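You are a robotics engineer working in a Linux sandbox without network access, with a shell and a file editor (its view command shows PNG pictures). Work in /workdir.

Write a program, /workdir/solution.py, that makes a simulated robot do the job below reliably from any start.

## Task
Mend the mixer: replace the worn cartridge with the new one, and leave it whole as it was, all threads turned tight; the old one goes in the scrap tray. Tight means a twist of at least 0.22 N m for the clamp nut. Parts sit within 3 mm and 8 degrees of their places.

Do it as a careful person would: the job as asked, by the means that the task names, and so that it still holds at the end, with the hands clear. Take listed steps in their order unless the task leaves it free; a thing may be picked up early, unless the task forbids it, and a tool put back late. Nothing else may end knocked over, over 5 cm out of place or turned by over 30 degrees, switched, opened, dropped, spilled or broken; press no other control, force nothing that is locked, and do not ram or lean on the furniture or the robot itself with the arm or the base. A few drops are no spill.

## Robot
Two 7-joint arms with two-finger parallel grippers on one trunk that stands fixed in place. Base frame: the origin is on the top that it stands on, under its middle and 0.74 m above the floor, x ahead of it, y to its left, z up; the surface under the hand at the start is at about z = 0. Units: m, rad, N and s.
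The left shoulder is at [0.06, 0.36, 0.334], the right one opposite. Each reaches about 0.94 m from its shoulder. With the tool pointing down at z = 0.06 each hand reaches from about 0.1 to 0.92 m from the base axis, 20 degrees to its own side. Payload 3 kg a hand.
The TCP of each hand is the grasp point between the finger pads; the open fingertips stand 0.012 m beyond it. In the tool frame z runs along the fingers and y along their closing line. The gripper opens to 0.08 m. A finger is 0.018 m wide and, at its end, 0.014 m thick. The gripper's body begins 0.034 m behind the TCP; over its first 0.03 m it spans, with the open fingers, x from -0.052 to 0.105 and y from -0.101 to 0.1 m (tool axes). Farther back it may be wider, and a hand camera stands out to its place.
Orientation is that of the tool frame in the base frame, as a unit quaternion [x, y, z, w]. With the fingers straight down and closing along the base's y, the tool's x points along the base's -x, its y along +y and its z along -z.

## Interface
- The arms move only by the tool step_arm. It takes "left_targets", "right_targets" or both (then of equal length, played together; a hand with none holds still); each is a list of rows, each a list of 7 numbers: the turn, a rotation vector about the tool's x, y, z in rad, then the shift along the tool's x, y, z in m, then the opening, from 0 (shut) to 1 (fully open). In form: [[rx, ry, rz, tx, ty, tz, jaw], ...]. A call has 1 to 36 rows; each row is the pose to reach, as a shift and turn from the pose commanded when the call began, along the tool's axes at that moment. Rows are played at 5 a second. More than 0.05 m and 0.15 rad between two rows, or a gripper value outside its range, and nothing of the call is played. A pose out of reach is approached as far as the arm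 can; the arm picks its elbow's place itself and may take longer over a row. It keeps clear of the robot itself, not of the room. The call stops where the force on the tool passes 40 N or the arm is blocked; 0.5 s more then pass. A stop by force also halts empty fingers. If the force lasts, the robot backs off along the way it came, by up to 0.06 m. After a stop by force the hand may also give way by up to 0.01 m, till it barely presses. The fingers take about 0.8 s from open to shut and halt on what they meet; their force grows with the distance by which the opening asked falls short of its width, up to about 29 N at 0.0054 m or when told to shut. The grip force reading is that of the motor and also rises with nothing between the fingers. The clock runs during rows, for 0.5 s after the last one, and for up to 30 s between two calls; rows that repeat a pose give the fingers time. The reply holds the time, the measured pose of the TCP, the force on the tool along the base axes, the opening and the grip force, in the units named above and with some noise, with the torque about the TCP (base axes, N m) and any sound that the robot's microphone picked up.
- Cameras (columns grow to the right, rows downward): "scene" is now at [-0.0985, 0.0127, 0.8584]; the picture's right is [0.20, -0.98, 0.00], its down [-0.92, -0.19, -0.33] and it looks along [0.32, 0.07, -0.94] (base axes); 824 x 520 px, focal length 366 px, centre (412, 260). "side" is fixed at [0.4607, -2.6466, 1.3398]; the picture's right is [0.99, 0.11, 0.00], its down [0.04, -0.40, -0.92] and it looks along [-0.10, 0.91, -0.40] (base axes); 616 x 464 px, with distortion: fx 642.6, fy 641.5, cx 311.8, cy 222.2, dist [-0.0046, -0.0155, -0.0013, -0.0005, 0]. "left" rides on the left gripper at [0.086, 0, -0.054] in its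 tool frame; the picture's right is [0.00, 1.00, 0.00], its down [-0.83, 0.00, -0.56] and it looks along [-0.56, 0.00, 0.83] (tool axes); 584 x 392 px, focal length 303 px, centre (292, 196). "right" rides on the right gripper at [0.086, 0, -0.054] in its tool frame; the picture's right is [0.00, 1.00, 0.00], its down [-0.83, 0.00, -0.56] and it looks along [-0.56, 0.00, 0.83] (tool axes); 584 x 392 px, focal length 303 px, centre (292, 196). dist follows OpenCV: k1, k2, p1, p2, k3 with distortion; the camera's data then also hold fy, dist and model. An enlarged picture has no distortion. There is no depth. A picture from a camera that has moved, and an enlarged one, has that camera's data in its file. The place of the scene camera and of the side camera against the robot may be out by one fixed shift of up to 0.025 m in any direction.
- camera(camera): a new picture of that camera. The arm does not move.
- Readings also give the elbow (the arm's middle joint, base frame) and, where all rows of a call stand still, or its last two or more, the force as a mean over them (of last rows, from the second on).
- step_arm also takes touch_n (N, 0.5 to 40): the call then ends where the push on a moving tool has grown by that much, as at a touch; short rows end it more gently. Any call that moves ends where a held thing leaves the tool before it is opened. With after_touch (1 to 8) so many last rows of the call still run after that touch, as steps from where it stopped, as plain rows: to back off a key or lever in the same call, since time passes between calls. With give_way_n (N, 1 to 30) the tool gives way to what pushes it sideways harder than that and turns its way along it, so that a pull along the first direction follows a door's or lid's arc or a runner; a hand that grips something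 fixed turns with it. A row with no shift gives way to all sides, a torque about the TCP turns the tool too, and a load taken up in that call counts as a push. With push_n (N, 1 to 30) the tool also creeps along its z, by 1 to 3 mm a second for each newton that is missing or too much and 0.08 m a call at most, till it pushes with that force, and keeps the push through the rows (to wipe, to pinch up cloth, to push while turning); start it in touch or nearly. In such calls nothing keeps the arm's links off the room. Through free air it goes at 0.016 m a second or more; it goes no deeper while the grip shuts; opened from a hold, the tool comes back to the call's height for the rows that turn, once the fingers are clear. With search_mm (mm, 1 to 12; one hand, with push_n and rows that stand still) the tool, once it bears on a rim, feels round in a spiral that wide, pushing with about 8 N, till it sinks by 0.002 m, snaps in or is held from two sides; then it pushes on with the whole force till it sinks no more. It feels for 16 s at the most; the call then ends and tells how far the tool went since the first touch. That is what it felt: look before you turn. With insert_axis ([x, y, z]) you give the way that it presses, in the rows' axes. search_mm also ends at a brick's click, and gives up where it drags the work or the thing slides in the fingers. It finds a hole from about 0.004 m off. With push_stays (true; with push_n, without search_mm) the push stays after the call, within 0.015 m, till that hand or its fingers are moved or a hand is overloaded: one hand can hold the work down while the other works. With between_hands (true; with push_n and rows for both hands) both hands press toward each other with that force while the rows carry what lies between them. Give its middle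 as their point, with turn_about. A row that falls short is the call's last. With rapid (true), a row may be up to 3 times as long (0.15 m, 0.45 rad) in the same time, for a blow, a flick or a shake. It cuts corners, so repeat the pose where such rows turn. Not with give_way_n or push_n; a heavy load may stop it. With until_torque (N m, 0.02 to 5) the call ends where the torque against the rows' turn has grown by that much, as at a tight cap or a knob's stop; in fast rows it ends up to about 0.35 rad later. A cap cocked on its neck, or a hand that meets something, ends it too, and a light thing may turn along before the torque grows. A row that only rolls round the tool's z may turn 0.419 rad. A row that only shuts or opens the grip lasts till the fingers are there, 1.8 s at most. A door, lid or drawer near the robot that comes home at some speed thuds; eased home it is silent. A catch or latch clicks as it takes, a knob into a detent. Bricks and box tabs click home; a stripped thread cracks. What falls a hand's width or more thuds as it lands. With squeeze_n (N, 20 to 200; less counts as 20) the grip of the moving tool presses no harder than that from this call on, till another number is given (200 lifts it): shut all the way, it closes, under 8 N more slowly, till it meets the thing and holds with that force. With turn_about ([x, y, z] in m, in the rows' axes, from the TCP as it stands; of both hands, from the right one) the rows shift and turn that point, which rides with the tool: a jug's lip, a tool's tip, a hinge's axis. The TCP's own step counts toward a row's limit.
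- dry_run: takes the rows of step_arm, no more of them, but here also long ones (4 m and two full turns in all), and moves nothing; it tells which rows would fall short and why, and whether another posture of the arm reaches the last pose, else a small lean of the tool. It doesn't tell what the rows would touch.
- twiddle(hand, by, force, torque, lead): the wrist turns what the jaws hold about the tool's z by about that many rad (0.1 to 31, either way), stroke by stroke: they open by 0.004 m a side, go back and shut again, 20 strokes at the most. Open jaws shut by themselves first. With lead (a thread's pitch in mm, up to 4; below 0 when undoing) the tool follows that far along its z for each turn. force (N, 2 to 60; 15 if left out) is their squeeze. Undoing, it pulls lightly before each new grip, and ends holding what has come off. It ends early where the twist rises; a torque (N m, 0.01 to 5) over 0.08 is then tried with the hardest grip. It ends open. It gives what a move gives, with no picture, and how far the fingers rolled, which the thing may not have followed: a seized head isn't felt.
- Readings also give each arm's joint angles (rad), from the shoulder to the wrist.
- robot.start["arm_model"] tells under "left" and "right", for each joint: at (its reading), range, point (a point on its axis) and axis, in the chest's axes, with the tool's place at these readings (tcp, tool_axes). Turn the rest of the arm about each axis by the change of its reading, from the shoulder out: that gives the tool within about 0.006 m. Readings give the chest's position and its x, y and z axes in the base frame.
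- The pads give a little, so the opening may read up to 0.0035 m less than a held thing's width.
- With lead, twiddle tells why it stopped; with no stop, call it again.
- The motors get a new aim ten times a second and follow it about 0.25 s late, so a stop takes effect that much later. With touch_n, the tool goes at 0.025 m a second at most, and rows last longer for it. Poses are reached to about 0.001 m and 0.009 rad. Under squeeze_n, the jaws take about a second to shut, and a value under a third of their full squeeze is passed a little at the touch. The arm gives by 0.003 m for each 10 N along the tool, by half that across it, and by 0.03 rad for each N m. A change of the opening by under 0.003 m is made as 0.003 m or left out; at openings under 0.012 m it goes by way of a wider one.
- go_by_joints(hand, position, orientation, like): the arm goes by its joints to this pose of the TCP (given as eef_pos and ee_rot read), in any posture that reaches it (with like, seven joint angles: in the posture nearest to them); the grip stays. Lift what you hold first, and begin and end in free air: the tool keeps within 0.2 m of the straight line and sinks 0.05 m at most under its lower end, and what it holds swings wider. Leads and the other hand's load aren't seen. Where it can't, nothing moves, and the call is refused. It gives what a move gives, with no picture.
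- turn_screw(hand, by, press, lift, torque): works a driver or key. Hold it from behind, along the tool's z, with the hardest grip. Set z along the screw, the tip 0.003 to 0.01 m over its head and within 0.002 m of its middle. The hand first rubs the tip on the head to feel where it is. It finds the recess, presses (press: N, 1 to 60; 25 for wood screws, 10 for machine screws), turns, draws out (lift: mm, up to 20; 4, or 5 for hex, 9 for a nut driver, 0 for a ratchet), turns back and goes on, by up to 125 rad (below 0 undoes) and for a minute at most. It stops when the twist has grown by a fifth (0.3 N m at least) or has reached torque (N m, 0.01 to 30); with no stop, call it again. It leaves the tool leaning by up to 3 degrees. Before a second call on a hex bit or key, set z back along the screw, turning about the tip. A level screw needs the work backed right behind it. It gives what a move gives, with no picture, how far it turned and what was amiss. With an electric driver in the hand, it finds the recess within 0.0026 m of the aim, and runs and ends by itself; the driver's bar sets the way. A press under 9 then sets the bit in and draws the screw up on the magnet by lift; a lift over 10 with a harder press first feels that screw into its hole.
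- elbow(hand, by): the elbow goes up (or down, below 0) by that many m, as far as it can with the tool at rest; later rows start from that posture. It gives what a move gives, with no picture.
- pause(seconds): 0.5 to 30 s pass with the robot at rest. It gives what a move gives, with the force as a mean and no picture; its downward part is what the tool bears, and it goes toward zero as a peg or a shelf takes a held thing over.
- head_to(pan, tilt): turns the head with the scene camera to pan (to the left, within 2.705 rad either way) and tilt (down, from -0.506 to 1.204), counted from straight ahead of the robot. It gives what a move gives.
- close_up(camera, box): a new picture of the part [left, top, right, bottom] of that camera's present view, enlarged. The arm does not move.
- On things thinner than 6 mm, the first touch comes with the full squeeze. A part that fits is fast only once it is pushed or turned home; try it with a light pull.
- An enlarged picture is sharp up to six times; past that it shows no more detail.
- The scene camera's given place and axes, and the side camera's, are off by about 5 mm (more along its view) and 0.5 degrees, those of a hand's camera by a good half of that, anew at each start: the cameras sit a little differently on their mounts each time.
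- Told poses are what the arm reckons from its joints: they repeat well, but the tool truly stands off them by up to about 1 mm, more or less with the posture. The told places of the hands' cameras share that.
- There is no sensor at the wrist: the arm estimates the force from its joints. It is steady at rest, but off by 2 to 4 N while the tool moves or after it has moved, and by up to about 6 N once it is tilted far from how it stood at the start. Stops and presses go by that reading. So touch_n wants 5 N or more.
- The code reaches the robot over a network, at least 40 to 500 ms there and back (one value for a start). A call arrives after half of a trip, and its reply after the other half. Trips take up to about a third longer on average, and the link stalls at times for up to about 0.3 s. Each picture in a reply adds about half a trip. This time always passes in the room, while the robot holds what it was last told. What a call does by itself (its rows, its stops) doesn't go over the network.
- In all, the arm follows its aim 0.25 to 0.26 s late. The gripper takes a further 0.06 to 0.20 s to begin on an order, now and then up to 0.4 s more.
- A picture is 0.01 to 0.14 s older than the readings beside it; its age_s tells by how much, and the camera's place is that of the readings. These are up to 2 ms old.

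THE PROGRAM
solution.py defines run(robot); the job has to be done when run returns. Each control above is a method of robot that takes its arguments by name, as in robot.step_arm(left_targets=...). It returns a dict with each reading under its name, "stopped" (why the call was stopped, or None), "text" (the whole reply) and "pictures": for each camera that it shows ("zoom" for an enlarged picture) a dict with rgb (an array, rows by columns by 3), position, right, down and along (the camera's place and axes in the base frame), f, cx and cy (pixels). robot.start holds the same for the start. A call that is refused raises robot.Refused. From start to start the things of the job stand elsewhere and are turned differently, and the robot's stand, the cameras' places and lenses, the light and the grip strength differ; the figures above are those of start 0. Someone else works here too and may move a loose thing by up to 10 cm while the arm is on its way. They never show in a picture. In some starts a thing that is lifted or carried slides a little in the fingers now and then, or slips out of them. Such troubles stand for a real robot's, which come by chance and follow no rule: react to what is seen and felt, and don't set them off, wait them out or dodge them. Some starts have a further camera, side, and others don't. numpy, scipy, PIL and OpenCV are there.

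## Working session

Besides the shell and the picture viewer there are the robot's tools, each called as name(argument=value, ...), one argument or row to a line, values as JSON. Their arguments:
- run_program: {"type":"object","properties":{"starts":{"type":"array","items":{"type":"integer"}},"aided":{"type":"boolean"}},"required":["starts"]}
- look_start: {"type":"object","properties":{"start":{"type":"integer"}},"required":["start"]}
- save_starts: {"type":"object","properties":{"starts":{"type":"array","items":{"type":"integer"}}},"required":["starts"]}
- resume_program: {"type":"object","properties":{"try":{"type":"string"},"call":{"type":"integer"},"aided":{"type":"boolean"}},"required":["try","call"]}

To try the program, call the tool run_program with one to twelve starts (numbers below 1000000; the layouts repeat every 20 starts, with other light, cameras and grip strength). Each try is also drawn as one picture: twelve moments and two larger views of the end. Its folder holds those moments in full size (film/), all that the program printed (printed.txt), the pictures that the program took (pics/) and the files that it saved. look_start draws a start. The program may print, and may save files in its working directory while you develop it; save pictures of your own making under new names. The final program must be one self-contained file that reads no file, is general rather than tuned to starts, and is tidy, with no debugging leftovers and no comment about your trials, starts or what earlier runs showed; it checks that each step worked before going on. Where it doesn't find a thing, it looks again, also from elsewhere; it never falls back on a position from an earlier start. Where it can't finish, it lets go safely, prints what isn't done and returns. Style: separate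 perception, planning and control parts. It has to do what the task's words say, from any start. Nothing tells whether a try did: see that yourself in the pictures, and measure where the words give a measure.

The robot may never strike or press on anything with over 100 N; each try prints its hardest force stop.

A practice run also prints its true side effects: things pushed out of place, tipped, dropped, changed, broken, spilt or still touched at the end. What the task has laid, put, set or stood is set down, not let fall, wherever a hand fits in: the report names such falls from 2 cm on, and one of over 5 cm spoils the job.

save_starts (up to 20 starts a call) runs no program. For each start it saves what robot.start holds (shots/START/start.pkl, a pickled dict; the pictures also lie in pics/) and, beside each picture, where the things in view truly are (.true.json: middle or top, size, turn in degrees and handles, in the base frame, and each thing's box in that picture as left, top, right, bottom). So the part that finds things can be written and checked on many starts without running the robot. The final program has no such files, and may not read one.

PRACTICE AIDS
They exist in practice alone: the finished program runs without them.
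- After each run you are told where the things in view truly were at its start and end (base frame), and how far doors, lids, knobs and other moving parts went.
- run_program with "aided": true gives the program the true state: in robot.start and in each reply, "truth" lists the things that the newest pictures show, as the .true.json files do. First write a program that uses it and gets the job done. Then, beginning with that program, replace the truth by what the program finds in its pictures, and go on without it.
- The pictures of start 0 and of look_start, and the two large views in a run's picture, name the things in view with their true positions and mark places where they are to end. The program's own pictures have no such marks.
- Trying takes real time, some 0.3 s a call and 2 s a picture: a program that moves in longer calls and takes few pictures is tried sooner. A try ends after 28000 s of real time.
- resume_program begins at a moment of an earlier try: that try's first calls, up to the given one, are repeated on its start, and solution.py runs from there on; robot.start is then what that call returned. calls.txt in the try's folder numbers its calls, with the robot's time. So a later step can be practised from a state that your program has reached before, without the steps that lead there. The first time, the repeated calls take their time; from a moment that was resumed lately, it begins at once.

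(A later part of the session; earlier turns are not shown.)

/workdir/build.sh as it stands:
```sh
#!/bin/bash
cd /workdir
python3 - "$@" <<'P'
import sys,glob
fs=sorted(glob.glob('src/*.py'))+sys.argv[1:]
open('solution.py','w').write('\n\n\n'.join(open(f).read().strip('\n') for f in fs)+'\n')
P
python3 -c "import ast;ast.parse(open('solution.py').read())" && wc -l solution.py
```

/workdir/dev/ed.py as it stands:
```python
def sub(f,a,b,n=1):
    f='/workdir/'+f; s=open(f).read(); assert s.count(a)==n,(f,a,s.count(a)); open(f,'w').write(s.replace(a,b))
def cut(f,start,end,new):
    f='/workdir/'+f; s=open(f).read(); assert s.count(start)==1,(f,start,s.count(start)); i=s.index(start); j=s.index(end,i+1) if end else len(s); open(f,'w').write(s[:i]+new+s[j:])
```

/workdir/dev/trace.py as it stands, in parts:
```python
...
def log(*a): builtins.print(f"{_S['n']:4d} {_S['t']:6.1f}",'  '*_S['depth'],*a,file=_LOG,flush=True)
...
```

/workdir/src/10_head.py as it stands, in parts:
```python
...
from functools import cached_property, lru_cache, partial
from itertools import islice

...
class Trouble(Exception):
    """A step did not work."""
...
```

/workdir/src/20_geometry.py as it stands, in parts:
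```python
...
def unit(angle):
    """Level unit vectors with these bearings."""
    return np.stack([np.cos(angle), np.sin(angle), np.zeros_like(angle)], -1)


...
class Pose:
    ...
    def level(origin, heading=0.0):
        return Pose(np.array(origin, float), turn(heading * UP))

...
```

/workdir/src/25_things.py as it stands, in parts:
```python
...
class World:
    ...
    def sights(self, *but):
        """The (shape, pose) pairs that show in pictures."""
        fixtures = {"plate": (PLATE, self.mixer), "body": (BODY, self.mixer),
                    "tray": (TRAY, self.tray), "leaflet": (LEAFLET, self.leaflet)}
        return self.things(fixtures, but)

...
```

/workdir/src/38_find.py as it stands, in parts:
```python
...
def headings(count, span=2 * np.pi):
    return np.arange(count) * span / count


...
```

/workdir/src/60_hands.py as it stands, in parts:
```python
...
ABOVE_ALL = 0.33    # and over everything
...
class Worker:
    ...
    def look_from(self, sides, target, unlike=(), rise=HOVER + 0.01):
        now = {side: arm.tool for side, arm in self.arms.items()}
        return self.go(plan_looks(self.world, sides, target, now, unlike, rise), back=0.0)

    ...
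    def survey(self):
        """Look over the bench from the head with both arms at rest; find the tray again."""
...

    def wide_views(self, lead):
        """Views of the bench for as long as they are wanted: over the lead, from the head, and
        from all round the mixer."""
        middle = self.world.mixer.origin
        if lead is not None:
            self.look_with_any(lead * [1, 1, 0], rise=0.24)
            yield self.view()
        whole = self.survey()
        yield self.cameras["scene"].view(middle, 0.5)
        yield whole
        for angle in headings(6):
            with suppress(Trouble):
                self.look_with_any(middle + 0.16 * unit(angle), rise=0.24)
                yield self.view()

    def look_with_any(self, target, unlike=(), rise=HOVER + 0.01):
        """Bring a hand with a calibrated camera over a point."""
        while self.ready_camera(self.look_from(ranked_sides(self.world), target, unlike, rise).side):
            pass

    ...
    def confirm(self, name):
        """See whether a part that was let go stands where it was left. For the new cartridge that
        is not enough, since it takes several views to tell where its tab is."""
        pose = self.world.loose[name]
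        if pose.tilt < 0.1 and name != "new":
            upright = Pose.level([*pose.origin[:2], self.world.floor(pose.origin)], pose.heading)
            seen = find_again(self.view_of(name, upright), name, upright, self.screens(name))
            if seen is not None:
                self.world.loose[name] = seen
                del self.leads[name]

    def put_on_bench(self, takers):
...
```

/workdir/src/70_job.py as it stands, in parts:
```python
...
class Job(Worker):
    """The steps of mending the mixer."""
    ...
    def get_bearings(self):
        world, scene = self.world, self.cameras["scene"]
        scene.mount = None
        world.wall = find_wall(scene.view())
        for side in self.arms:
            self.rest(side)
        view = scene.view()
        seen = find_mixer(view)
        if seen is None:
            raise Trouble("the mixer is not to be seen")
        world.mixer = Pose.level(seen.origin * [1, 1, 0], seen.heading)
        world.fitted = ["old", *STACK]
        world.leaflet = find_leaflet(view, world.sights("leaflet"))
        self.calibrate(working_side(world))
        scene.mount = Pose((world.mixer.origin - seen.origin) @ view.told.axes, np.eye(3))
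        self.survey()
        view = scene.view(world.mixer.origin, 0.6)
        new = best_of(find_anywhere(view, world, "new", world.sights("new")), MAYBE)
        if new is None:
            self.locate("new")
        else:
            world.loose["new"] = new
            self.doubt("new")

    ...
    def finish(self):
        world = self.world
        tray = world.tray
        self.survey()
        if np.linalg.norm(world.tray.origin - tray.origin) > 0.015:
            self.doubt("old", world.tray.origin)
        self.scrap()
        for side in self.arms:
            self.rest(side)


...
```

```bash
cd /workdir && W=170 ./lg '050_*' | tail -90
```

```text
## 050_start103
 9 19.2 > unwind
 11 23.1 . go_by_joints [218.2 61.7 329.7] [-0.2, -1.7, -0.4] q 1.18 -0.29 0.03
 13 25.8 = go right [217.9 61.6 210. ] twist,pitch,roll [24. -0. 0.] q 1.10 -0.10 0.12
 16 30.3 = go right [232.7 53.6 210. ] twist,pitch,roll [-68. -0. 0.] q 1.13 -0.10 0.04
 20 37.1 = go right [232.7 53.6 210. ] twist,pitch,roll [90. -0. 0.] q 1.04 -0.11 0.13
 21 37.1 = calibrate [-0.9 -0. -0.5] [10.2 -3.2 -1.7] mixer [231.8 50.3 0. ] 179.9 at[231.8 50.3 88. ] tilt 0 ERR[-0.2 0.3 0. ] (true tilt 0)
 21 37.1 > survey
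 25 45.8 = find_tray m0.53(0.53,0.80,1.00) [ 335.5 -130.5 0. ] true [0.336, -0.133, 0.004]
 26 45.8 = find_anywhere new m0.56 [277. 172. -0.] t0 | m0.16 [225. 58. 112.] t1 TRUE [0.276, 0.172, 0.036] 0
 27 45.8 . dry_run (row 26: the arm would meet the other arm; short by 0.023 m and 0.0 rad; another posture of the arm reaches th
   (+3 dry)
 34 63.2 = go right [354. 324. 139.] twist,pitch,roll [67. -0. 0.] q 1.39 0.86 -0.32
 37 69.2 = go right [318.6 338.6 139. ] twist,pitch,roll [-65. -0. 0.] q 1.16 0.84 0.08
 38 69.2 . dry_run (row 4: the arm would meet the other arm; short by 0.044 m and 0.0 rad; another posture of the arm reaches the
   (+8 dry)
 54 99.0 = go right [354. 324. 139.] twist,pitch,roll [67. -0. 0.] q 1.26 0.84 -0.13
 57 105.2 = go right [318.6 338.6 139. ] twist,pitch,roll [-65. -0. 0.] q 1.02 0.86 0.27
 60 111.5 = go right [231.8 50.3 139. ] twist,pitch,roll [57. -0. 0.] q 1.04 -0.13 0.13
 67 123.2 = go right [299.1 333.8 139. ] twist,pitch,roll [48. -0. -0.] q 1.15 0.80 0.12
 70 129.2 = go right [260.9 333.8 139. ] twist,pitch,roll [-84. -0. 0.] q 0.82 0.87 0.64
 71 129.2 . dry_run (row 4: the arm would meet the other arm; short by 0.006 m and 0.0 rad; another posture of the arm reaches the
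   (+3 dry)
 82 154.8 = go right [420. 270. 139.] twist,pitch,roll [60. -0. 0.] q 0.61 0.87 0.60
 84 158.9 = go right [420. 300. 149.] twist,pitch,roll [-29. -0. 0.] q 0.56 1.03 0.81
 91 182.1 = go right [258.3 237.6 169. ] twist,pitch,roll [-41. -0. 0.] q 0.46 0.66 0.89
 93 186.3 = go right [262.1 228.4 189. ] twist,pitch,roll [49. -0. -0.] q 0.64 0.47 0.65
 95 189.1 > unwind
 97 193.0 . go_by_joints [233. 50.7 329.9] [-0.2, -1.3, 0.8] q 1.15 -0.3 0.02
 99 196.8 = go right [231.8 50.3 139. ] twist,pitch,roll [57. -0. 0.] q 0.98 -0.14 0.20
## 050_start121
 9 21.1 = go right [192.1 95.1 210. ] twist,pitch,roll [29. -0. 0.] q 0.73 -0.04 0.56
 12 25.7 = go right [181.9 97.5 210. ] twist,pitch,roll [-60. -0. 0.] q 0.77 -0.04 0.54
 16 32.8 > unwind
 18 37.8 . go_by_joints [180.9 97.4 329.9] [-0.3, -0.4, 1.0] q 1.28 -0.22 0.03
 20 42.9 = go right [181.9 97.5 210. ] twist,pitch,roll [98. -0. 0.] q 1.05 -0.04 0.26
 21 42.9 = calibrate [1. 1.2 4.1] [ 4.6 0.5 -0.6] mixer [182.4 99.6 0. ] 179.8 at[182.4 99.6 88. ] tilt 0 ERR[ 0.4 -0.4 0. ] (true tilt 0)
 21 42.9 > survey
 25 52.3 = find_tray m0.55(0.55,0.97,1.00) [ 103.8 -133.3 0. ] true [0.101, -0.131, 0.004]
 26 52.3 = find_anywhere new m0.53 [177. -30. 0.] t0 | m0.16 [173. 104. 116.] t2 TRUE [0.174, -0.03, 0.036] 0
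 27 52.3 . dry_run (row 26: the arm would meet the other arm; short by 0.032 m and 0.0 rad; another posture of the arm reaches th
   (+15 dry)
 46 83.8 = go right [315.7 281.6 169. ] twist,pitch,roll [ 1. -0. 0.] q 1.39 0.62 -0.23
 48 88.1 = go right [334.9 327.8 139. ] twist,pitch,roll [91. -0. 0.] q 1.51 0.88 -0.45
 49 88.1 . dry_run (row 4: the arm would meet the other arm; short by 0.041 m and 0.0 rad; another posture of the arm reaches the
   (+5 dry)
 54 88.1 > unwind
 55 94.7 . step_arm right hand out of reach, approached as far as the arm can: row 6 (row 6: the arm would meet the other arm; short by 0.024 m and 0.0 rad) [334.8 327.9 
 58 102.6 . go_by_joints [246. 103.5 330.3] [-0.6, -0.3, 0.9] q 1.21 -0.14 -0.02
 62 110.2 . dry_run (row 26: the arm would meet the other arm; short by 0.032 m and 0.0 rad; another posture of the arm reaches th
   (+15 dry)
 81 136.3 = go right [315.7 281.6 169. ] twist,pitch,roll [ 1. -0. 0.] q 1.18 0.61 0.01
 83 140.6 = go right [334.9 327.8 139. ] twist,pitch,roll [91. -0. 0.] q 1.37 0.84 -0.25
 85 144.4 = go right [182.4 99.6 139. ] twist,pitch,roll [65. -0. 0.] q 1.49 -0.05 -0.18
 92 156.3 = go right [299.1 333.8 139. ] twist,pitch,roll [48. -0. -0.] q 1.38 0.81 -0.19
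 95 162.4 = go right [260.9 333.8 139. ] twist,pitch,roll [-84. -0. 0.] q 0.80 0.89 0.66
 96 162.4 . dry_run (row 4: the arm would meet the other arm; short by 0.007 m and 0.0 rad; another posture of the arm reaches the
   (+5 dry)
 101 162.4 > unwind
 102 169.3 . step_arm right hand out of reach, approached as far as the arm can: row 7 (row 7: the arm would meet the other arm; short by 0.012 m and 0.0 rad) [260. 333.7
 105 176.7 . go_by_joints [197.8 120.5 329.2] [-0.8, 0.6, 0.7] q 1.24 -0.14 0.05
 112 196.4 = go right [327.6 281.7 169. ] twist,pitch,roll [45. -0. -0.] q 1.17 0.63 0.01
 115 202.6 = go right [342.2 242.2 189. ] twist,pitch,roll [-70. -0. 0.] q 0.85 0.53 0.32
 121 223.2 = go right [258.3 237.6 169. ] twist,pitch,roll [-41. -0. 0.] q 0.91 0.47 0.37
 123 227.5 = go right [262.1 228.4 189. ] twist,pitch,roll [49. -0. -0.] q 1.10 0.39 0.15
 125 230.2 = go right [182.4 99.6 139. ] twist,pitch,roll [65. -0. 0.] q 1.11 -0.05 0.20
```

```bash
cd /workdir && ./build.sh dev/trace.py dev/p_perch.py
```

```text
2558 solution.py
```

run_program(
  starts=[102,107,121,115],
  aided=true,
)

```text
start 102: the program ran to its end; ended at 511 s after 265 calls; force stops 0; side effects: none; picture: runs/051_start102/film.png
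truly, at the start (base frame, m): new cartridge middle [0.385, 0.057, 0.036], turned 131.0 degrees; cover sleeve middle [0.282, 0.1, 0.104], turned -90.0 degrees; mixer lever middle [0.252, 0.1, 0.139], turned -90.0 degrees; scrap tray top [0.156, -0.042, 0.004], turned -124.0 degrees; mixer leaflet middle [0.589, 0.048, 0.133], turned -88.0 degrees
truly, at the end (base frame, m): new cartridge middle [0.385, 0.057, 0.036], turned 131.0 degrees; cover sleeve middle [0.282, 0.1, 0.104], turned -90.0 degrees; mixer lever middle [0.243, -0.041, 0.016], turned 159.0 degrees; worn cartridge middle [0.28, 0.1, 0.104], turned -90.0 degrees; scrap tray top [0.157, -0.04, 0.004], turned -123.0 degrees
trying again: a part slipped out of the right hand
Stopped: a part slipped out of the right hand. Not done: d; r
cpu 75 calls 265

start 107: the program ran to its end; ended at 521 s after 264 calls; force stops 0; side effects: none; picture: runs/051_start107/film.png
truly, at the start (base frame, m): new cartridge middle [0.217, 0.182, 0.036], turned -145.0 degrees; cover sleeve middle [0.182, 0.0, 0.104], turned -90.0 degrees; mixer lever middle [0.152, 0.0, 0.139], turned -90.0 degrees; scrap tray top [0.159, -0.24, 0.004], turned -98.0 degrees; mixer leaflet middle [0.505, 0.009, 0.133], turned -84.0 degrees
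truly, at the end (base frame, m): new cartridge middle [0.217, 0.182, 0.036], turned -145.0 degrees; cover sleeve middle [0.182, 0.0, 0.104], turned -90.0 degrees; mixer lever middle [0.291, -0.048, 0.016], turned -75.0 degrees; worn cartridge middle [0.18, 0.0, 0.104], turned -90.0 degrees; scrap tray top [0.159, -0.24, 0.004], turned -98.0 degrees; mixer leaflet middle [0.505, 0.009, 0.133], turned -84.0 degrees; scrap tray middle [0.159, -0.24, 0.014], turned -98.0 degrees
trying again: a part slipped out of the right hand
The mixer is whole again, and the worn cartridge is in the scrap tray.
cpu 62 calls 264

start 121: the program ran to its end; ended at 352 s after 205 calls; force stops 0; side effects: none; picture: runs/051_start121/film.png
truly, at the start (base frame, m): new cartridge middle [0.174, -0.03, 0.036], turned -22.0 degrees; cover sleeve middle [0.182, 0.1, 0.104], turned -90.0 degrees; mixer lever middle [0.152, 0.1, 0.139], turned -90.0 degrees; scrap tray top [0.101, -0.131, 0.004], turned -89.0 degrees; mixer leaflet middle [0.406, 0.104, 0.133], turned -101.0 degrees
truly, at the end (base frame, m): new cartridge middle [0.174, -0.03, 0.036], turned -22.0 degrees; cover sleeve middle [0.182, 0.1, 0.104], turned -90.0 degrees; mixer lever middle [0.101, 0.171, 0.016], turned 129.0 degrees; scrap tray top [0.101, -0.131, 0.004], turned -89.0 degrees; scrap tray middle [0.101, -0.131, 0.014], turned -89.0 degrees; mixer leaflet middle [0.406, 0.104, 0.133], turned -101.0 degrees
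The mixer is whole again, and the worn cartridge is in the scrap tray.
cpu 53 calls 205

start 115: the program ran to its end; ended at 394 s after 226 calls; force stops 0; side effects: none; picture: runs/051_start115/film.png
truly, at the start (base frame, m): new cartridge middle [0.312, 0.018, 0.036], turned -175.0 degrees; cover sleeve middle [0.232, 0.15, 0.104], turned -90.0 degrees; mixer lever middle [0.202, 0.15, 0.139], turned -90.0 degrees; scrap tray top [0.128, -0.104, 0.004], turned -72.0 degrees; mixer leaflet middle [0.579, 0.202, 0.133], turned -94.0 degrees
truly, at the end (base frame, m): new cartridge middle [0.312, 0.018, 0.036], turned -175.0 degrees; cover sleeve middle [0.232, 0.15, 0.104], turned -90.0 degrees; mixer lever middle [0.283, -0.076, 0.016], turned -98.0 degrees; worn cartridge middle [0.23, 0.15, 0.104], turned -90.0 degrees; scrap tray top [0.128, -0.104, 0.004], turned -72.0 degrees; scrap tray middle [0.128, -0.104, 0.014], turned -72.0 degrees; mixer leaflet middle [0.579, 0.202, 0.133], turned -94.0 degrees
The mixer is whole again, and the worn cartridge is in the scrap tray.
cpu 62 calls 226
```

```bash
cd /workdir && for d in runs/051_*; do echo $d; cat $d/probe.txt; done; W=175 ./lg 051_start102 '!!|> (set_aside|pick_up|recover|draw_out|make_room|put_on)|= inspect|check_hold|heard|left the tool' | tail -60
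```

```text
runs/051_start102
[0.252, 0.099, 0.141] 0 ok 64
[0.251, 0.093, 0.119] 75 ok 66
[0.073, -0.017, 0.013] 177 ok 47
runs/051_start107
[0.156, 0.001, 0.119] 82 ok 14
[0.153, -0.012, 0.119] 77 ok 84
[0.154, -0.01, 0.119] 75 ok 74
[0.153, 0.0, 0.141] 0 ok 68
runs/051_start115
[0.2, 0.152, 0.144] 14 ok 56
[0.209, 0.164, 0.119] 78 ok 58
[0.202, 0.151, 0.141] 0 ok 55
[0.206, 0.153, 0.119] 80 ok 61
runs/051_start121
[0.156, 0.114, 0.118] 78 ok 58
[0.153, 0.099, 0.141] 0 ok 52
[0.153, 0.099, 0.141] 0 ok 57
[0.101, 0.171, 0.016] 0 ok 24
## 051_start102
 31 63.2 . step_arm {'touch_n': 35.0} heard: pop [282.1 100. 153.5] [1.1, 0.1, -3.4] q 0.87 0.18 0.25
 33 64.7 = check_hold lever [ 0.3 -0.2 16.8] lean -0.2 o 0.0473 at[282.3 100.3 153.2] tilt 0 ERR[0.5 0.3 0.2] dh -0.1 (true tilt 0)
 37 69.7 > recover
 40 73.2 > set_aside lever
 49 92.9 = inspect m0.74 at[281.8 99.5 125. ] tilt 1 ERR[ 0. -0.5 1. ] dh 0.5 (true tilt 0)
 49 92.9 > pick_up lever
 55 104.0 = inspect m0.71 at[383.4 55.8 0.1] tilt 0 ERR[-0.5 -0.2 0.1] dh 0.7 (true tilt 0)
 66 122.4 = check_hold lever [-0.8 -0.2 15.9] lean -0.1 o 0.048 at[281.6 99.8 153.1] tilt 1 ERR[-0.1 -0.2 0.1] dh -0.2 (true tilt 0)
 66 122.4 > put_on_bench
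 69 126.6 = check_hold lever [-0.8 -0.3 15.7] lean -0.1 o 0.048 at[319.2 -60.1 81.1] tilt 0 ERR[-0.6 -0.1 0.1] dh -0.4 (true tilt 0)
 75 136.8 > pick_up lever
 86 152.6 = check_hold lever [-0.3 -0.1 15.9] lean -0.1 o 0.048 at[322.3 -60.1 80.2] tilt 0 ERR[ 0.5 -0.1 -0.8] dh 0.2 (true tilt 0)
 90 159.5 > recover
 93 162.7 > set_aside lever
 102 181.7 = inspect m0.65 at[275.1 89.7 143.2] tilt 76 ERR~[ 1.6 0.5 -0. ] (true tilt 75)
 102 181.7 > pick_up lever
 118 212.7 = check_hold lever [-9.4 -0.1 16.7] lean -47.9 o 0.0472 at[275.6 90.8 227.6] tilt 76 ERR~[ 1.9 0.4 -0.7] (true tilt 76)
 118 212.7 > put_on_bench
 121 218.7 = check_hold lever [-9.4 0. 16.1] lean -47.9 o 0.0472 at[351. -90. 54.] tilt 0 ERR[-0.1 0.1 1. ] dh 0.3 (true tilt 1)
 127 228.7 > pick_up lever
 138 246.5 = check_hold lever [ 0.5 0. 16.1] lean 0.2 o 0.0472 at[304.2 -62.6 79.2] tilt 0 ERR[ 0.1 0.4 -0.8] dh 0.3 (true tilt 0)
 142 253.7 . step_arm heard: thud [285.7 98.5 164.4] [0.5, 0.0, -0.8] q 1.01 0.16 0.1
 142 253.7 > recover
 145 257.2 > set_aside lever
 154 273.2 = inspect m0.14 at[267.1 93.7 121.1] tilt 6 ERR~[165.7 109.8 125.4] (true tilt 177)
 166 304.1 = inspect m0.55 at[76.3 13.2 25.7] tilt 178 ERR~[-0.1 0.4 -1.7] (true tilt 177)
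 166 304.1 > pick_up lever
 202 382.0 = check_hold lever [-2.6 0. 3.1] lean -154.4 o 0.0475 at[111. 27. 100.5] tilt 178 ERR~[-3.2 -0.7 -1.9] (true tilt 177)
 202 382.0 > put_on_bench
 205 389.7 = check_hold lever [-8. 0. 5.2] lean -154.4 o 0.0475 at[ 339.1 -100.6 73.9] tilt 91 ERR~[ 0.5 2.5 -8.6] (true tilt 90)
 211 401.9 > pick_up lever
 221 423.4 = inspect m0.52 at[392.6 -56.1 23.3] tilt 90 ERR~[-0.1 -0.2 -0.5] (true tilt 90)
 232 442.5 = check_hold lever [ 4.6 -0.2 1. ] lean 89.4 o 0.0468 at[393.8 -55.5 102.1] tilt 89 ERR~[ 0.2 0.5 -1.6] (true tilt 90)
 232 442.5 > put_on_bench
 234 446.8 . step_arm stopped in row 16 (right hand): the held thing left the tool; the commanded pose is now the measured one [328. -67.5 105.2] [1.7, 0.5, -1.2] q 0.35 0.06 
 234 446.8 !! go a part slipped out of the right hand
 234 446.8 > recover
 237 452.1 > pick_up lever
 247 476.0 = inspect m0.70 at[ 361.5 -110.7 -0.4] tilt 0 ERR[ 0.2 0.9 -0.4] dh -0.1 (true tilt 0)
 258 495.3 = check_hold lever [ 0.2 0.2 16.4] lean -0.1 o 0.0476 at[ 360.4 -111.3 80.7] tilt 0 ERR[ 0.2 0.3 -0.3] dh -0.1 (true tilt 0)
 260 501.1 . step_arm stopped in row 22 (right hand): the held thing left the tool; the commanded pose is now the measured one heard: thud [333.2 7.6 185.2] [0.5, -0.2, -0.9] 
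 260 501.1 !! go a part slipped out of the right hand
 260 501.1 > recover
 262 503.8 . step_arm stopped in row 1 (right hand): the held thing left the tool; the commanded pose is now the measured one [333.3 7.4 185. ] [0.3, -0.3, -0.9] q 0.68 -0.02 
 262 503.8 !! recover a part slipped out of the right hand
```

```bash
cd /workdir && tail -22 runs/051_start102/calls.txt | cut -c1-260; tail -14 runs/051_start102/log.txt | cut -c1-220; grep -c "recover a part slipped" runs/*/log.txt | grep -v ":0"
```

```text
244 462.1 s close_up
245 473.2 s dry_run
246 476.0 s step_arm
247 476.2 s close_up
248 477.5 s dry_run
249 481.3 s step_arm
250 481.5 s close_up
251 485.2 s step_arm
252 486.1 s step_arm
253 487.0 s step_arm
254 487.8 s step_arm
255 489.6 s step_arm
256 493.0 s step_arm
257 495.3 s step_arm
258 495.4 s close_up
259 495.8 s dry_run
260 501.1 s step_arm
261 503.3 s pause
262 503.8 s step_arm
263 503.9 s dry_run
264 509.0 s step_arm
265 511.0 s step_arm
 244  461.9    = find_anywhere lever m0.71 [ 361. -111.   -0.] t0 | m0.20 [203. 293.  23.] t90 | m0.20 [287. 382.  23.] t90 TRUE [0.391, -0.11, 0.016] 0
 244  461.9    > inspect lever [ 390.7 -109.5   15.3]
 246  476.0      = go right [ 390.7 -109.5  110.2] twist,pitch,roll [-30.  -0.   0.] q 0.76 0.08 -0.11
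 247  476.0      = examine lever 1 m0.70 at[ 361.5 -110.7   -0.4] tilt 0 ERR[ 0.2  0.9 -0.4] dh -0.1 (true tilt 0)
 247  476.0    = inspect m0.70 at[ 361.5 -110.7   -0.4] tilt 0 ERR[ 0.2  0.9 -0.4] dh -0.1 (true tilt 0)
 249  481.3    = go right [ 361.4 -110.6   15.6] twist,pitch,roll [-113.    0.    0.] q 0.68 0.07 0.01
 250  481.3    = find_again lever m0.63(0.63,1.00,1.00) at[ 361.3 -111.1   -0.3] tilt 0 ERR[ 0.   0.5 -0.3] dh -0.2 (true tilt 0)
 258  495.3    = find_in_hand m0.45(0.45,1.00,0.86)
 258  495.3    = check_hold lever [ 0.2  0.2 16.4] lean -0.1 o 0.0476 at[ 360.4 -111.3   80.7] tilt 0 ERR[ 0.2  0.3 -0.3] dh -0.1 (true tilt 0)
 260  501.1  . step_arm  stopped in row 22 (right hand): the held thing left the tool; the commanded pose is now the measured one heard: thud [333.2   7.6 185.2] [0.5, -0.2, -0.9] q 0.68 -0.02 0.25
 260  501.1  !! go a part slipped out of the right hand
 260  501.1  > recover
 262  503.8    . step_arm  stopped in row 1 (right hand): the held thing left the tool; the commanded pose is now the measured one [333.3   7.4 185. ] [0.3, -0.3, -0.9] q 0.68 -0.02 0.25
 262  503.8    !! recover a part slipped out of the right hand
runs/051_start102/log.txt:1
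```

```bash
cd /workdir && cat src/20_geometry.py src/30_view.py
```

```text
# =============================================================================
# Geometry: poses and the shapes of the things
# =============================================================================

UP = np.array([0.0, 0.0, 1.0])


def wrap(angle):
    return (angle + np.pi) % (2 * np.pi) - np.pi


def unit(angle):
    """Level unit vectors with these bearings."""
    return np.stack([np.cos(angle), np.sin(angle), np.zeros_like(angle)], -1)


def bearing(vector):
    return float(np.arctan2(vector[1], vector[0]))


def turn(vector):
    return Rotation.from_rotvec(vector).as_matrix()


def turn_between(axes, other):
    """The rotation vector that takes the one set of axes to the other."""
    return Rotation.from_matrix(other @ axes.T).as_rotvec()


@dataclass(frozen=True)
class Pose:
    origin: np.ndarray
    axes: np.ndarray

    @staticmethod
    def level(origin, heading=0.0):
        return Pose(np.array(origin, float), turn(heading * UP))

    @property
    def heading(self):
        return bearing(self.axes[:, 0])

    @property
    def tilt(self):
        return float(np.arccos(np.clip(self.axes[2, 2], -1, 1)))

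    def __matmul__(self, other):
        return Pose(self.outer(other.origin), self.axes @ other.axes)

    def inverse(self):
        return Pose(-self.origin @ self.axes, self.axes.T)

    def outer(self, points):
        return self.origin + np.asarray(points) @ self.axes.T

    def inner(self, points):
        return (np.asarray(points) - self.origin) @ self.axes

    def shifted(self, offset):
        return Pose(self.origin + offset, self.axes)

    def turned(self, vector, about=None):
        about = self.origin if about is None else about
        rotation = turn(vector)
        return Pose(about + rotation @ (self.origin - about), rotation @ self.axes)


def crossing(starts, rays, low, high):
    """Where rays enter and leave a box, as shares of their length."""
    rays = np.where(np.abs(rays) < 1e-9, 1e-9, rays)
    first, second = (low - starts) / rays, (high - starts) / rays
    return (np.maximum(np.minimum(first, second).max(-1), 0.0),
            np.minimum(np.maximum(first, second).min(-1), 1.0))


def outside(beyond):
    """The signed distance to a box or a post, from how far points lie beyond each of its faces."""
    return np.linalg.norm(np.maximum(beyond, 0), axis=-1) + np.minimum(beyond.max(-1), 0)


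def spread(low, high, spacing):
    """Evenly spaced values in the middles of the pieces between low and high."""
    count = max(1, int(np.linalg.norm(np.subtract(high, low)) / spacing))
    return low + np.multiply.outer((np.arange(count) + 0.5) / count, np.subtract(high, low))


def lattice(*axes):
    return np.stack(np.meshgrid(*axes, indexing="ij"), -1).reshape(-1, len(axes)).astype(float)


class Block:
    """A box, leaning about y if asked."""

    def __init__(self, low, high, lean=0.0):
        low, high = np.array(low, float), np.array(high, float)
        self.pose, self.half = Pose((low + high) / 2, turn([0, lean, 0])), (high - low) / 2

    def edges(self, spacing):
        """Points on the edges and the edges' directions, one pair of arrays for each axis."""
        for along in np.flatnonzero(self.half > 0):
            points = lattice(*[spread(-half, half, spacing) if axis == along
                               else np.unique([-half, half])
                               for axis, half in enumerate(self.half)])
            yield self.pose.outer(points), np.tile(self.pose.axes[:, along], (len(points), 1))

    def faces(self, spacing):
        """Points on the faces and the faces' normals."""
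        for across in range(3):
            for sign in (1, -1):
                points = lattice(*[[sign * half] if axis == across else spread(-half, half, spacing)
                                   for axis, half in enumerate(self.half)])
                yield (self.pose.outer(points),
                       np.tile(sign * self.pose.axes[:, across], (len(points), 1)))

    def hides(self, points, eye):
        local, core = self.pose.inner(points), np.maximum(self.half - 0.0002, 0)
        enter, leave = crossing(local, self.pose.inner(eye) - local, -core, core)
        return enter < leave

    def distance(self, points):
        return outside(np.abs(self.pose.inner(points)) - self.half)


def stacked(pairs):
    return [np.vstack(column) for column in zip(*pairs)]


class Shape:
    """A body of revolution round z, with blocks on it and round marks on its level faces.

    profile: (radius, height) corners, anticlockwise. marks: (x, y, z, radius).
    tints: (height, colour) pairs, lowest first: the colour up to that height.
    """
    GRAIN = 0.0002

    def __init__(self, profile=(), blocks=(), marks=(), tints=((1.0, "chrome"),), spacing=0.002):
        self.profile = np.array(profile, float).reshape(-1, 2)
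        self.sides = list(zip(self.profile, np.roll(self.profile, -1, 0)))
        self.blocks, self.tints, self.spacing = blocks, tints, spacing
        lines = [line for block in blocks for line in block.edges(spacing)]
        for *middle, radius in [(0, 0, z, r) for r, z in self.profile if r > 0] + list(marks):
            angles = spread(0.0, 2 * np.pi, min(spacing / radius, 0.6))
            lines.append((middle + radius * unit(angles), unit(angles + np.pi / 2)))
        self.points, self.tangents = stacked(lines)
        self.low, self.high = self.points.min(0), self.points.max(0)
        self.middle = (self.low + self.high) / 2

    @cached_property
    def section(self):
        """The profile as a raster, and the (radius, height) of its first cell."""
        corner = np.array([0.0, self.profile[:, 1].min()]) - 2 * self.GRAIN
        cells = np.round((self.profile - corner) / self.GRAIN).astype(np.int32)
        cells[self.profile[:, 0] == 0, 0] = -1
        filled = cv2.fillPoly(np.zeros(cells.max(0)[::-1] + 3, np.uint8), [cells], 1)
        return cv2.erode(filled, np.ones((5, 5), np.uint8)).astype(bool), corner

    @cached_property
    def skin(self):
        """Points on the surface, their normals and their colours."""
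        spacing = 2 * self.spacing
        faces = [face for block in self.blocks for face in block.faces(spacing)]
        for start, end in self.sides:
            length = np.linalg.norm(end - start)
            if length >= 0.003 and max(start[0], end[0]) > 0:
                inward, up = (end - start) / length
                for radius, height in spread(start, end, spacing):
                    out = unit(spread(0.0, 2 * np.pi, spacing / radius))
                    faces.append((radius * out + height * UP, up * out - inward * UP))
        points, normals = stacked(faces)
        tops, colours = zip(*self.tints)
        return points, normals, np.array(colours)[np.searchsorted(tops, points[:, 2])]

    def contours(self, eye):
        """The lines along which the round sides turn away from the eye."""
        for (r0, z0), (r1, z1) in self.sides:
            if z1 - z0 < 0.004 or r0 == 0:
                continue
            cosine = (r0 + (r1 - r0) / (z1 - z0) * (eye[2] - z0)) / (np.hypot(*eye[:2]) + 1e-6)
            for sign in (1, -1) if abs(cosine) < 1 else ():
                out = unit(bearing(eye) + sign * np.arccos(cosine))
                start, end = r0 * out + z0 * UP, r1 * out + z1 * UP
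                points = spread(start, end, self.spacing)
                yield points, np.tile((end - start) / np.linalg.norm(end - start), (len(points), 1))

    def outline(self, eye):
        """Points on the edges that show from the eye, and the edges' directions there."""
        points, tangents = stacked([(self.points, self.tangents), *self.contours(eye)])
        shown = ~self.hides(points, eye)
        return points[shown], tangents[shown]

    def hides(self, points, eye):
        """Which of these points the shape hides from the eye, all in its own frame."""
        hidden = np.zeros(len(points), bool)
        for block in self.blocks:
            hidden |= block.hides(points, eye)
        if self.sides:
            (_, foot), (radius, top) = self.profile.min(0), self.profile.max(0)
            enter, leave = crossing(points, eye - points, np.array([-radius, -radius, foot]),
                                    np.array([radius, radius, top]))
            met = np.flatnonzero(enter < leave)
            shares = enter[met, None] + (leave - enter)[met, None] * np.linspace(0, 1, 28) ** 1.5
            steps = points[met, None] + shares[..., None] * (eye - points[met])[:, None]
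            section, corner = self.section
            column = np.rint((np.hypot(steps[..., 0], steps[..., 1]) - corner[0]) / self.GRAIN)
            row = np.rint((steps[..., 2] - corner[1]) / self.GRAIN)
            hidden[met] |= section[row.astype(int),
                                   np.minimum(column.astype(int), section.shape[1] - 1)].any(1)
        return hidden

    def distance(self, points):
        """How far the points are from the shape, with its hollows taken as filled."""
        gaps = [block.distance(points) for block in self.blocks]
        radii = np.hypot(points[:, 0], points[:, 1])
        gaps += [outside(np.stack([radii - max(r0, r1),
                                   np.abs(points[:, 2] - (z0 + z1) / 2) - (z1 - z0) / 2], -1))
                 for (r0, z0), (r1, z1) in self.sides if z1 > z0]
        return np.min(gaps, 0)


def distance_from(things, points):
    """How far each point is from the nearest of these (shape, pose) pairs."""
    return np.min([shape.distance(pose.inner(points)) for shape, pose in things], 0)
# =============================================================================
# Perception: pictures, and fitting a shape's edges to them
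# =============================================================================

def sample(image, pixels):
    """The image's values at these pixels; zero outside it."""
    flat = np.asarray(pixels, np.float32).reshape(-1, 2)
    padded = np.pad(flat, ((0, -len(flat) % 512 or 512), (0, 0))).reshape(-1, 512, 2)
    values = cv2.remap(image, padded, None, cv2.INTER_LINEAR, borderMode=cv2.BORDER_CONSTANT)
    return values.reshape(-1, *image.shape[2:])[:len(flat)].reshape(*pixels.shape[:-1],
                                                                    *image.shape[2:])


def ramp(values, none, full):
    return np.clip((values - none) / (full - none), 0, 1)


class View:
    """A picture and its pinhole camera. mount: how the camera truly sits against its told pose."""

    def __init__(self, picture, mount=None):
        self.rgb = np.ascontiguousarray(picture["rgb"], np.uint8)
        axes = Rotation.from_matrix(np.transpose([picture[k] for k in ("right", "down", "along")]))
        self.told = Pose(np.array(picture["position"], float), axes.as_matrix())
        self.camera = self.told if mount is None else self.told @ mount
        self.focal = picture["f"]
        self.centre = np.array([picture["cx"], picture["cy"]]) - 0.5
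        self.size = np.array(self.rgb.shape[1::-1])
        self.smeared = {}

    def project(self, points):
        local = self.camera.inner(points)
        return self.centre + self.focal * local[..., :2] / np.maximum(local[..., 2:], 1e-3)

    def frames(self, pixels, margin=2):
        return ((pixels >= margin) & (pixels < self.size - 1 - margin)).all(-1)

    def scale(self, point):
        """Pixels to the metre at this point."""
        return self.focal / max(self.camera.inner(point)[2], 0.01)

    @cached_property
    def edges(self):
        """For each pixel the strength of its edge, as a vector at twice the normal's angle."""
        lab = cv2.cvtColor(self.rgb.astype(np.float32) / 255, cv2.COLOR_RGB2Lab)
        lab = cv2.GaussianBlur(lab, (0, 0), 0.9)
        across, down = (cv2.Scharr(lab, cv2.CV_32F, *d) / 32 for d in ((1, 0), (0, 1)))
        tensor = np.dstack([(across ** 2 - down ** 2).sum(2), 2 * (across * down).sum(2)])
        return tensor / (np.linalg.norm(tensor, axis=2, keepdims=True) ** 0.5 + 1e-6)

    @cached_property
    def faint(self):
        """The edge strength that counts half, going by the picture's grain."""
        return 0.5 + 2.5 * float(np.percentile(np.linalg.norm(self.edges, axis=2), 30))

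    def soft_edges(self, blur):
        """The edges' directions, smeared over so many pixels, with lengths up to one."""
        blur = round(max(blur, 0.5), 1)
        if blur not in self.smeared:
            strength = np.linalg.norm(self.edges, axis=2, keepdims=True)
            soft = cv2.GaussianBlur(self.edges * strength / (strength ** 2 + 4 * self.faint ** 2),
                                    (0, 0), blur) * max(1.0, 0.7 * blur)
            self.smeared[blur] = soft / np.maximum(np.linalg.norm(soft, axis=2, keepdims=True), 1)
        return self.smeared[blur]

    @cached_property
    def colours(self):
        """For each colour, how much each pixel has it. The blue bench top is the standard."""
        logs = np.log(cv2.GaussianBlur(self.rgb.astype(np.float32), (0, 0), 0.8) + 12)
        tones = logs @ np.float32([[1, -0.5, 1 / 3], [0, 1, 1 / 3], [-1, -0.5, 1 / 3]])
        bluish = (tones[..., 0] < -0.06) & (tones[..., 0] > -0.55) & (tones[..., 2] > 3.7)
        bench = np.median(tones[bluish], 0) if bluish.mean() > 0.02 else np.float32([-0.3, 0, 4.6])
        warmth, green, light = np.moveaxis(tones - bench, 2, 0)
        grey = ramp(warmth, 0.1, 0.22) * ramp(warmth, 1.15, 0.85)
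        return {"bench": ramp(warmth, -0.45, -0.3) * ramp(warmth, 0.22, 0.1) * ramp(light, -1.4, -1),
                "blue": ramp(warmth, -0.25, -0.45),
                "brass": ramp(warmth, 0.6, 0.95) * ramp(green, -0.2, -0.05),
                "furred": ramp(warmth, 0.15, 0.4) * ramp(green, -0.2, -0.05) * ramp(light, 0.6, 0.2),
                "red": ramp(warmth, 0.6, 0.95) * ramp(green, -0.1, -0.25),
                "black": ramp(light, -0.5, -0.9) * ramp(warmth, -0.15, 0.05) * ramp(warmth, 1, 0.75),
                "pale": grey * ramp(light, -0.3, 0.1), "grey": grey, "chrome": grey}

    def skin(self, shape, pose, others=()):
        """The shape's surface points that show in the picture, by colour. Chrome counts only
        where it mirrors what is overhead."""
        points, normals, colours = shape.skin
        placed, normals = pose.outer(points), normals @ pose.axes.T
        rays = placed - self.camera.origin
        rays /= np.linalg.norm(rays, axis=1, keepdims=True)
        facing = -(rays * normals).sum(1)
        mirrored = rays[:, 2] + 2 * facing * normals[:, 2]
        shown = np.flatnonzero((facing > 0.25) & ((colours != "chrome") | (mirrored > 0.2))
                               & self.frames(self.project(placed)))
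        shown = shown[~self.hidden(placed[shown], [(shape, pose), *others])]
        return {colour: placed[shown[colours[shown] == colour]] for colour in set(colours[shown])}

    def outline(self, shape, pose, others=()):
        """The shape's edge points that show in the picture, in its own frame, with their pixels
        and normals there. others: (shape, pose) pairs that may be in the way. Points that crowd
        together in the picture count as one."""
        points, tangents = shape.outline(pose.inner(self.camera.origin))
        placed, scale = pose.outer(points), self.scale(pose.origin)
        pixels = self.project(placed)
        runs = self.project(pose.outer(points + 1e-4 * tangents)) - pixels
        lengths = np.linalg.norm(runs, axis=1)
        shown = np.flatnonzero(self.frames(pixels) & (lengths > 2e-5 * scale)
                               & ~self.hidden(placed, others))
        cells = np.floor(pixels[shown] / (0.75 * shape.spacing * scale)) @ [1, 1e4]
        shown = shown[np.sort(np.unique(cells, return_index=True)[1])]
        return points[shown], pixels[shown], runs[shown] @ [[0, 1], [-1, 0]] / lengths[shown, None]

    def hidden(self, points, others):
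        hidden = np.zeros(len(points), bool)
        for shape, pose in others:
            hidden |= shape.hides(pose.inner(points), pose.inner(self.camera.origin))
        return hidden

    def match(self, pixels, normals, span):
        """How far along each normal the likeliest edge lies, and how sure that is (0 to 1)."""
        offsets = np.arange(-np.ceil(span) - 1, np.ceil(span) + 1.1, 0.5)
        probes = pixels[:, None] + offsets[:, None] * normals[:, None]
        along = 0.7 * (normals @ [[0, -1], [1, 0]])[:, None]
        edges = sum(sample(self.edges, probes + k * along) for k in (-2, 0, 2)) / 3
        strength = np.einsum("nsk,nk->ns", edges, doubled(normals))
        square = np.maximum(strength, 0) / (np.linalg.norm(edges, axis=2) + 1e-6)
        before, peak, after = strength[:, :-2], strength[:, 1:-1], strength[:, 2:]
        sure = np.maximum(peak, 0) ** 2
        sure = sure / (sure + self.faint ** 2) * square[:, 1:-1] ** 4
        sure *= (peak >= before) & (peak > after)
        best = (sure * np.exp(-(offsets[1:-1] / span) ** 2)).argmax(1)
        rows = np.arange(len(pixels))
        before, peak, after = before[rows, best], peak[rows, best], after[rows, best]
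        between = 0.25 * (after - before) / np.maximum(2 * peak - before - after, 1e-6)
        return offsets[1:-1][best] + np.clip(between, -0.5, 0.5), sure[rows, best]


def doubled(normals):
    return np.stack([normals[:, 0] ** 2 - normals[:, 1] ** 2,
                     2 * normals[:, 0] * normals[:, 1]], 1)


def fit_edges(sightings, doubt, spans=(5, 3, 2, 1.5), others=(), start=None):
    """The numbers that lay shapes on their edges in the pictures.

    sightings: (view, shape, pose_of) triples, pose_of giving the shape's pose for the numbers.
    doubt: how far each number is expected to be from zero. spans: pixels searched in each round.
    """
    doubt = np.asarray(doubt, float)
    numbers = np.zeros(len(doubt)) if start is None else np.array(start, float)
    for span in spans:
        slopes, misses, weights = [], [], []
        for view, shape, pose_of in sightings:
            points, pixels, normals = view.outline(shape, pose_of(numbers), others)
            if len(points):
                miss, sure = view.match(pixels, normals, span)
                moved = [view.project(pose_of(numbers + 1e-3 * step).outer(points)) - pixels
                         for step in np.diag(doubt)]
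                slopes.append(1e3 * np.einsum("knd,nd->nk", moved, normals))
                misses.append(miss)
                weights.append(sure)
        if not slopes:
            break
        slopes, misses, weights = np.vstack(slopes), np.hstack(misses), np.hstack(weights)
        step = np.zeros(len(doubt))
        for _ in range(5):
            trust = 0.2 * weights / (1 + ((misses - slopes @ step) / (0.4 * span)) ** 2) ** 2
            step = np.linalg.solve((slopes.T * trust) @ slopes + np.eye(len(doubt)),
                                   slopes.T @ (trust * misses) - numbers / doubt)
        numbers = numbers + step * doubt
    return numbers


def edge_support(view, shape, pose, others=()):
    """The share of the shape's edges in view that the picture bears out, and their count."""
    _, pixels, normals = view.outline(shape, pose, others)
    if not len(pixels):
        return 0.0, 0
    slack = max(1.0, 0.0003 * view.scale(pose.origin))
    miss, sure = view.match(pixels, normals, 1.5 * slack)
    return float(np.mean(sure * np.exp(-0.5 * (miss / slack) ** 2))), len(pixels)
```

```bash
cd /workdir && cat runs/0{39,40,45,51}_*/log.txt | grep -c "= find_tray"; grep "= find_tray" runs/0{39,40,45,51}_*/log.txt | grep -E "None true|m0\.(2|3[0-4])" | cut -c1-170 | head -20; grep -l "mixer is not to be seen" runs/*/log.txt
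```

```text
187
```

```bash
cd /workdir && rm -rf old/src_ctx13 && cp -r src old/src_ctx13 && cd dev && cat > t_tmp.py <<'E'
from ed import *
sub('src/10_head.py','from itertools import islice','from itertools import chain, islice, product')
cut('src/60_hands.py','    def wide_views(self, lead):','    def look_with_any(','''    def views_all_round(self):
        """Views of the bench from the hands, all round the mixer."""
        for angle in headings(6):
            with suppress(Trouble):
                self.look_with_any(self.world.mixer.origin + 0.16 * unit(angle), rise=0.24)
                yield self.view()

    def wide_views(self, lead):
        """Views of the bench for as long as they are wanted: over the lead, from the head, and
        from all round the mixer."""
        if lead is not None:
            self.look_with_any(lead * [1, 1, 0], rise=0.24)
            yield self.view()
        whole = self.survey()
        yield self.cameras["scene"].view(self.world.mixer.origin, 0.5)
        yield whole
        yield from self.views_all_round()

    def search_for_mixer(self):
        """The pose of the whole mixer, as a hand sees it from high over the bench."""
        for side, distance in product(self.arms, (0.2, 0.35)):
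            with suppress(Unreachable):
                self.look_from([side], distance * unit(0.0), rise=ABOVE_ALL)
                mixer = find_mixer(self.view())
                if mixer is not None:
                    return mixer
        raise Trouble("the mixer is not to be seen")

    def locate_tray(self):
        """Find the tray anew, from the head or else from the hands."""
        for view in chain([self.survey()], self.views_all_round()):
            tray = find_tray(view, self.world.sights("tray", "leaflet"))
            if tray is not None:
                self.world.tray = tray
                return
        raise Trouble("the scrap tray is not to be seen")

''')
sub('src/70_job.py','''        if seen is None:
            raise Trouble("the mixer is not to be seen")
        world.mixer = Pose.level(seen.origin * [1, 1, 0], seen.heading)
''','''        mixer = seen or self.search_for_mixer()
        world.mixer = Pose.level(mixer.origin * [1, 1, 0], mixer.heading)
''')
sub('src/70_job.py','''        scene.mount = Pose((world.mixer.origin - seen.origin) @ view.told.axes, np.eye(3))
        self.survey()
''','''        if seen is not None:
            scene.mount = Pose((world.mixer.origin - seen.origin) @ view.told.axes, np.eye(3))
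        self.locate_tray()
''')
sub('src/70_job.py','''            self.survey()
            if world.tray is None:
                raise Trouble("the scrap tray is not to be seen")
''','''            self.locate_tray()
''')
sub('src/70_job.py','''        tray = world.tray
        self.survey()
''','''        tray = world.tray
        self.locate_tray()
''')
E
python3 t_tmp.py; cd ..; cat dev/ed.py; sed -n '/def views_all_round/,/def inspect/p' src/60_hands.py
cat > dev/p_blind.py <<'E'
TRIES=2
_fm,_ftr=find_mixer,find_tray
def find_mixer(v):
    if v.size[0]>700: return None
    r=_fm(v); log('find_mixer',_S['merit'],None if r is None else r.origin*1000,_S['truth'].get('sleeve',{}).get('centre')); return r
def find_tray(v,o): return None if v.size[0]>700 else _ftr(v,o)
def _steps(self):
    yield 'b',self.get_bearings
    yield 'n',partial(self.locate,'new')
Job.steps=_steps
E
./build.sh dev/trace.py dev/p_blind.py
```

```text
def sub(f,a,b,n=1):
    f='/workdir/'+f; s=open(f).read(); assert s.count(a)==n,(f,a,s.count(a)); open(f,'w').write(s.replace(a,b))
def cut(f,start,end,new):
    f='/workdir/'+f; s=open(f).read(); assert s.count(start)==1,(f,start,s.count(start)); i=s.index(start); j=s.index(end,i+1) if end else len(s); open(f,'w').write(s[:i]+new+s[j:])
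    def views_all_round(self):
        """Views of the bench from the hands, all round the mixer."""
        for angle in headings(6):
            with suppress(Trouble):
                self.look_with_any(self.world.mixer.origin + 0.16 * unit(angle), rise=0.24)
                yield self.view()

    def wide_views(self, lead):
        """Views of the bench for as long as they are wanted: over the lead, from the head, and
        from all round the mixer."""
        if lead is not None:
            self.look_with_any(lead * [1, 1, 0], rise=0.24)
            yield self.view()
        whole = self.survey()
        yield self.cameras["scene"].view(self.world.mixer.origin, 0.5)
        yield whole
        yield from self.views_all_round()

    def search_for_mixer(self):
        """The pose of the whole mixer, as a hand sees it from high over the bench."""
        for side, distance in product(self.arms, (0.2, 0.35)):
            with suppress(Unreachable):
                self.look_from([side], distance * unit(0.0), rise=ABOVE_ALL)
                mixer = find_mixer(self.view())
                if mixer is not None:
                    return mixer
        raise Trouble("the mixer is not to be seen")

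    def locate_tray(self):
        """Find the tray anew, from the head or else from the hands."""
        for view in chain([self.survey()], self.views_all_round()):
            tray = find_tray(view, self.world.sights("tray", "leaflet"))
            if tray is not None:
                self.world.tray = tray
                return
        raise Trouble("the scrap tray is not to be seen")

    def look_with_any(self, target, unlike=(), rise=HOVER + 0.01):
        """Bring a hand with a calibrated camera over a point."""
        while self.ready_camera(self.look_from(ranked_sides(self.world), target, unlike, rise).side):
            pass

    def inspect(self, name, spot):
2558 solution.py
```

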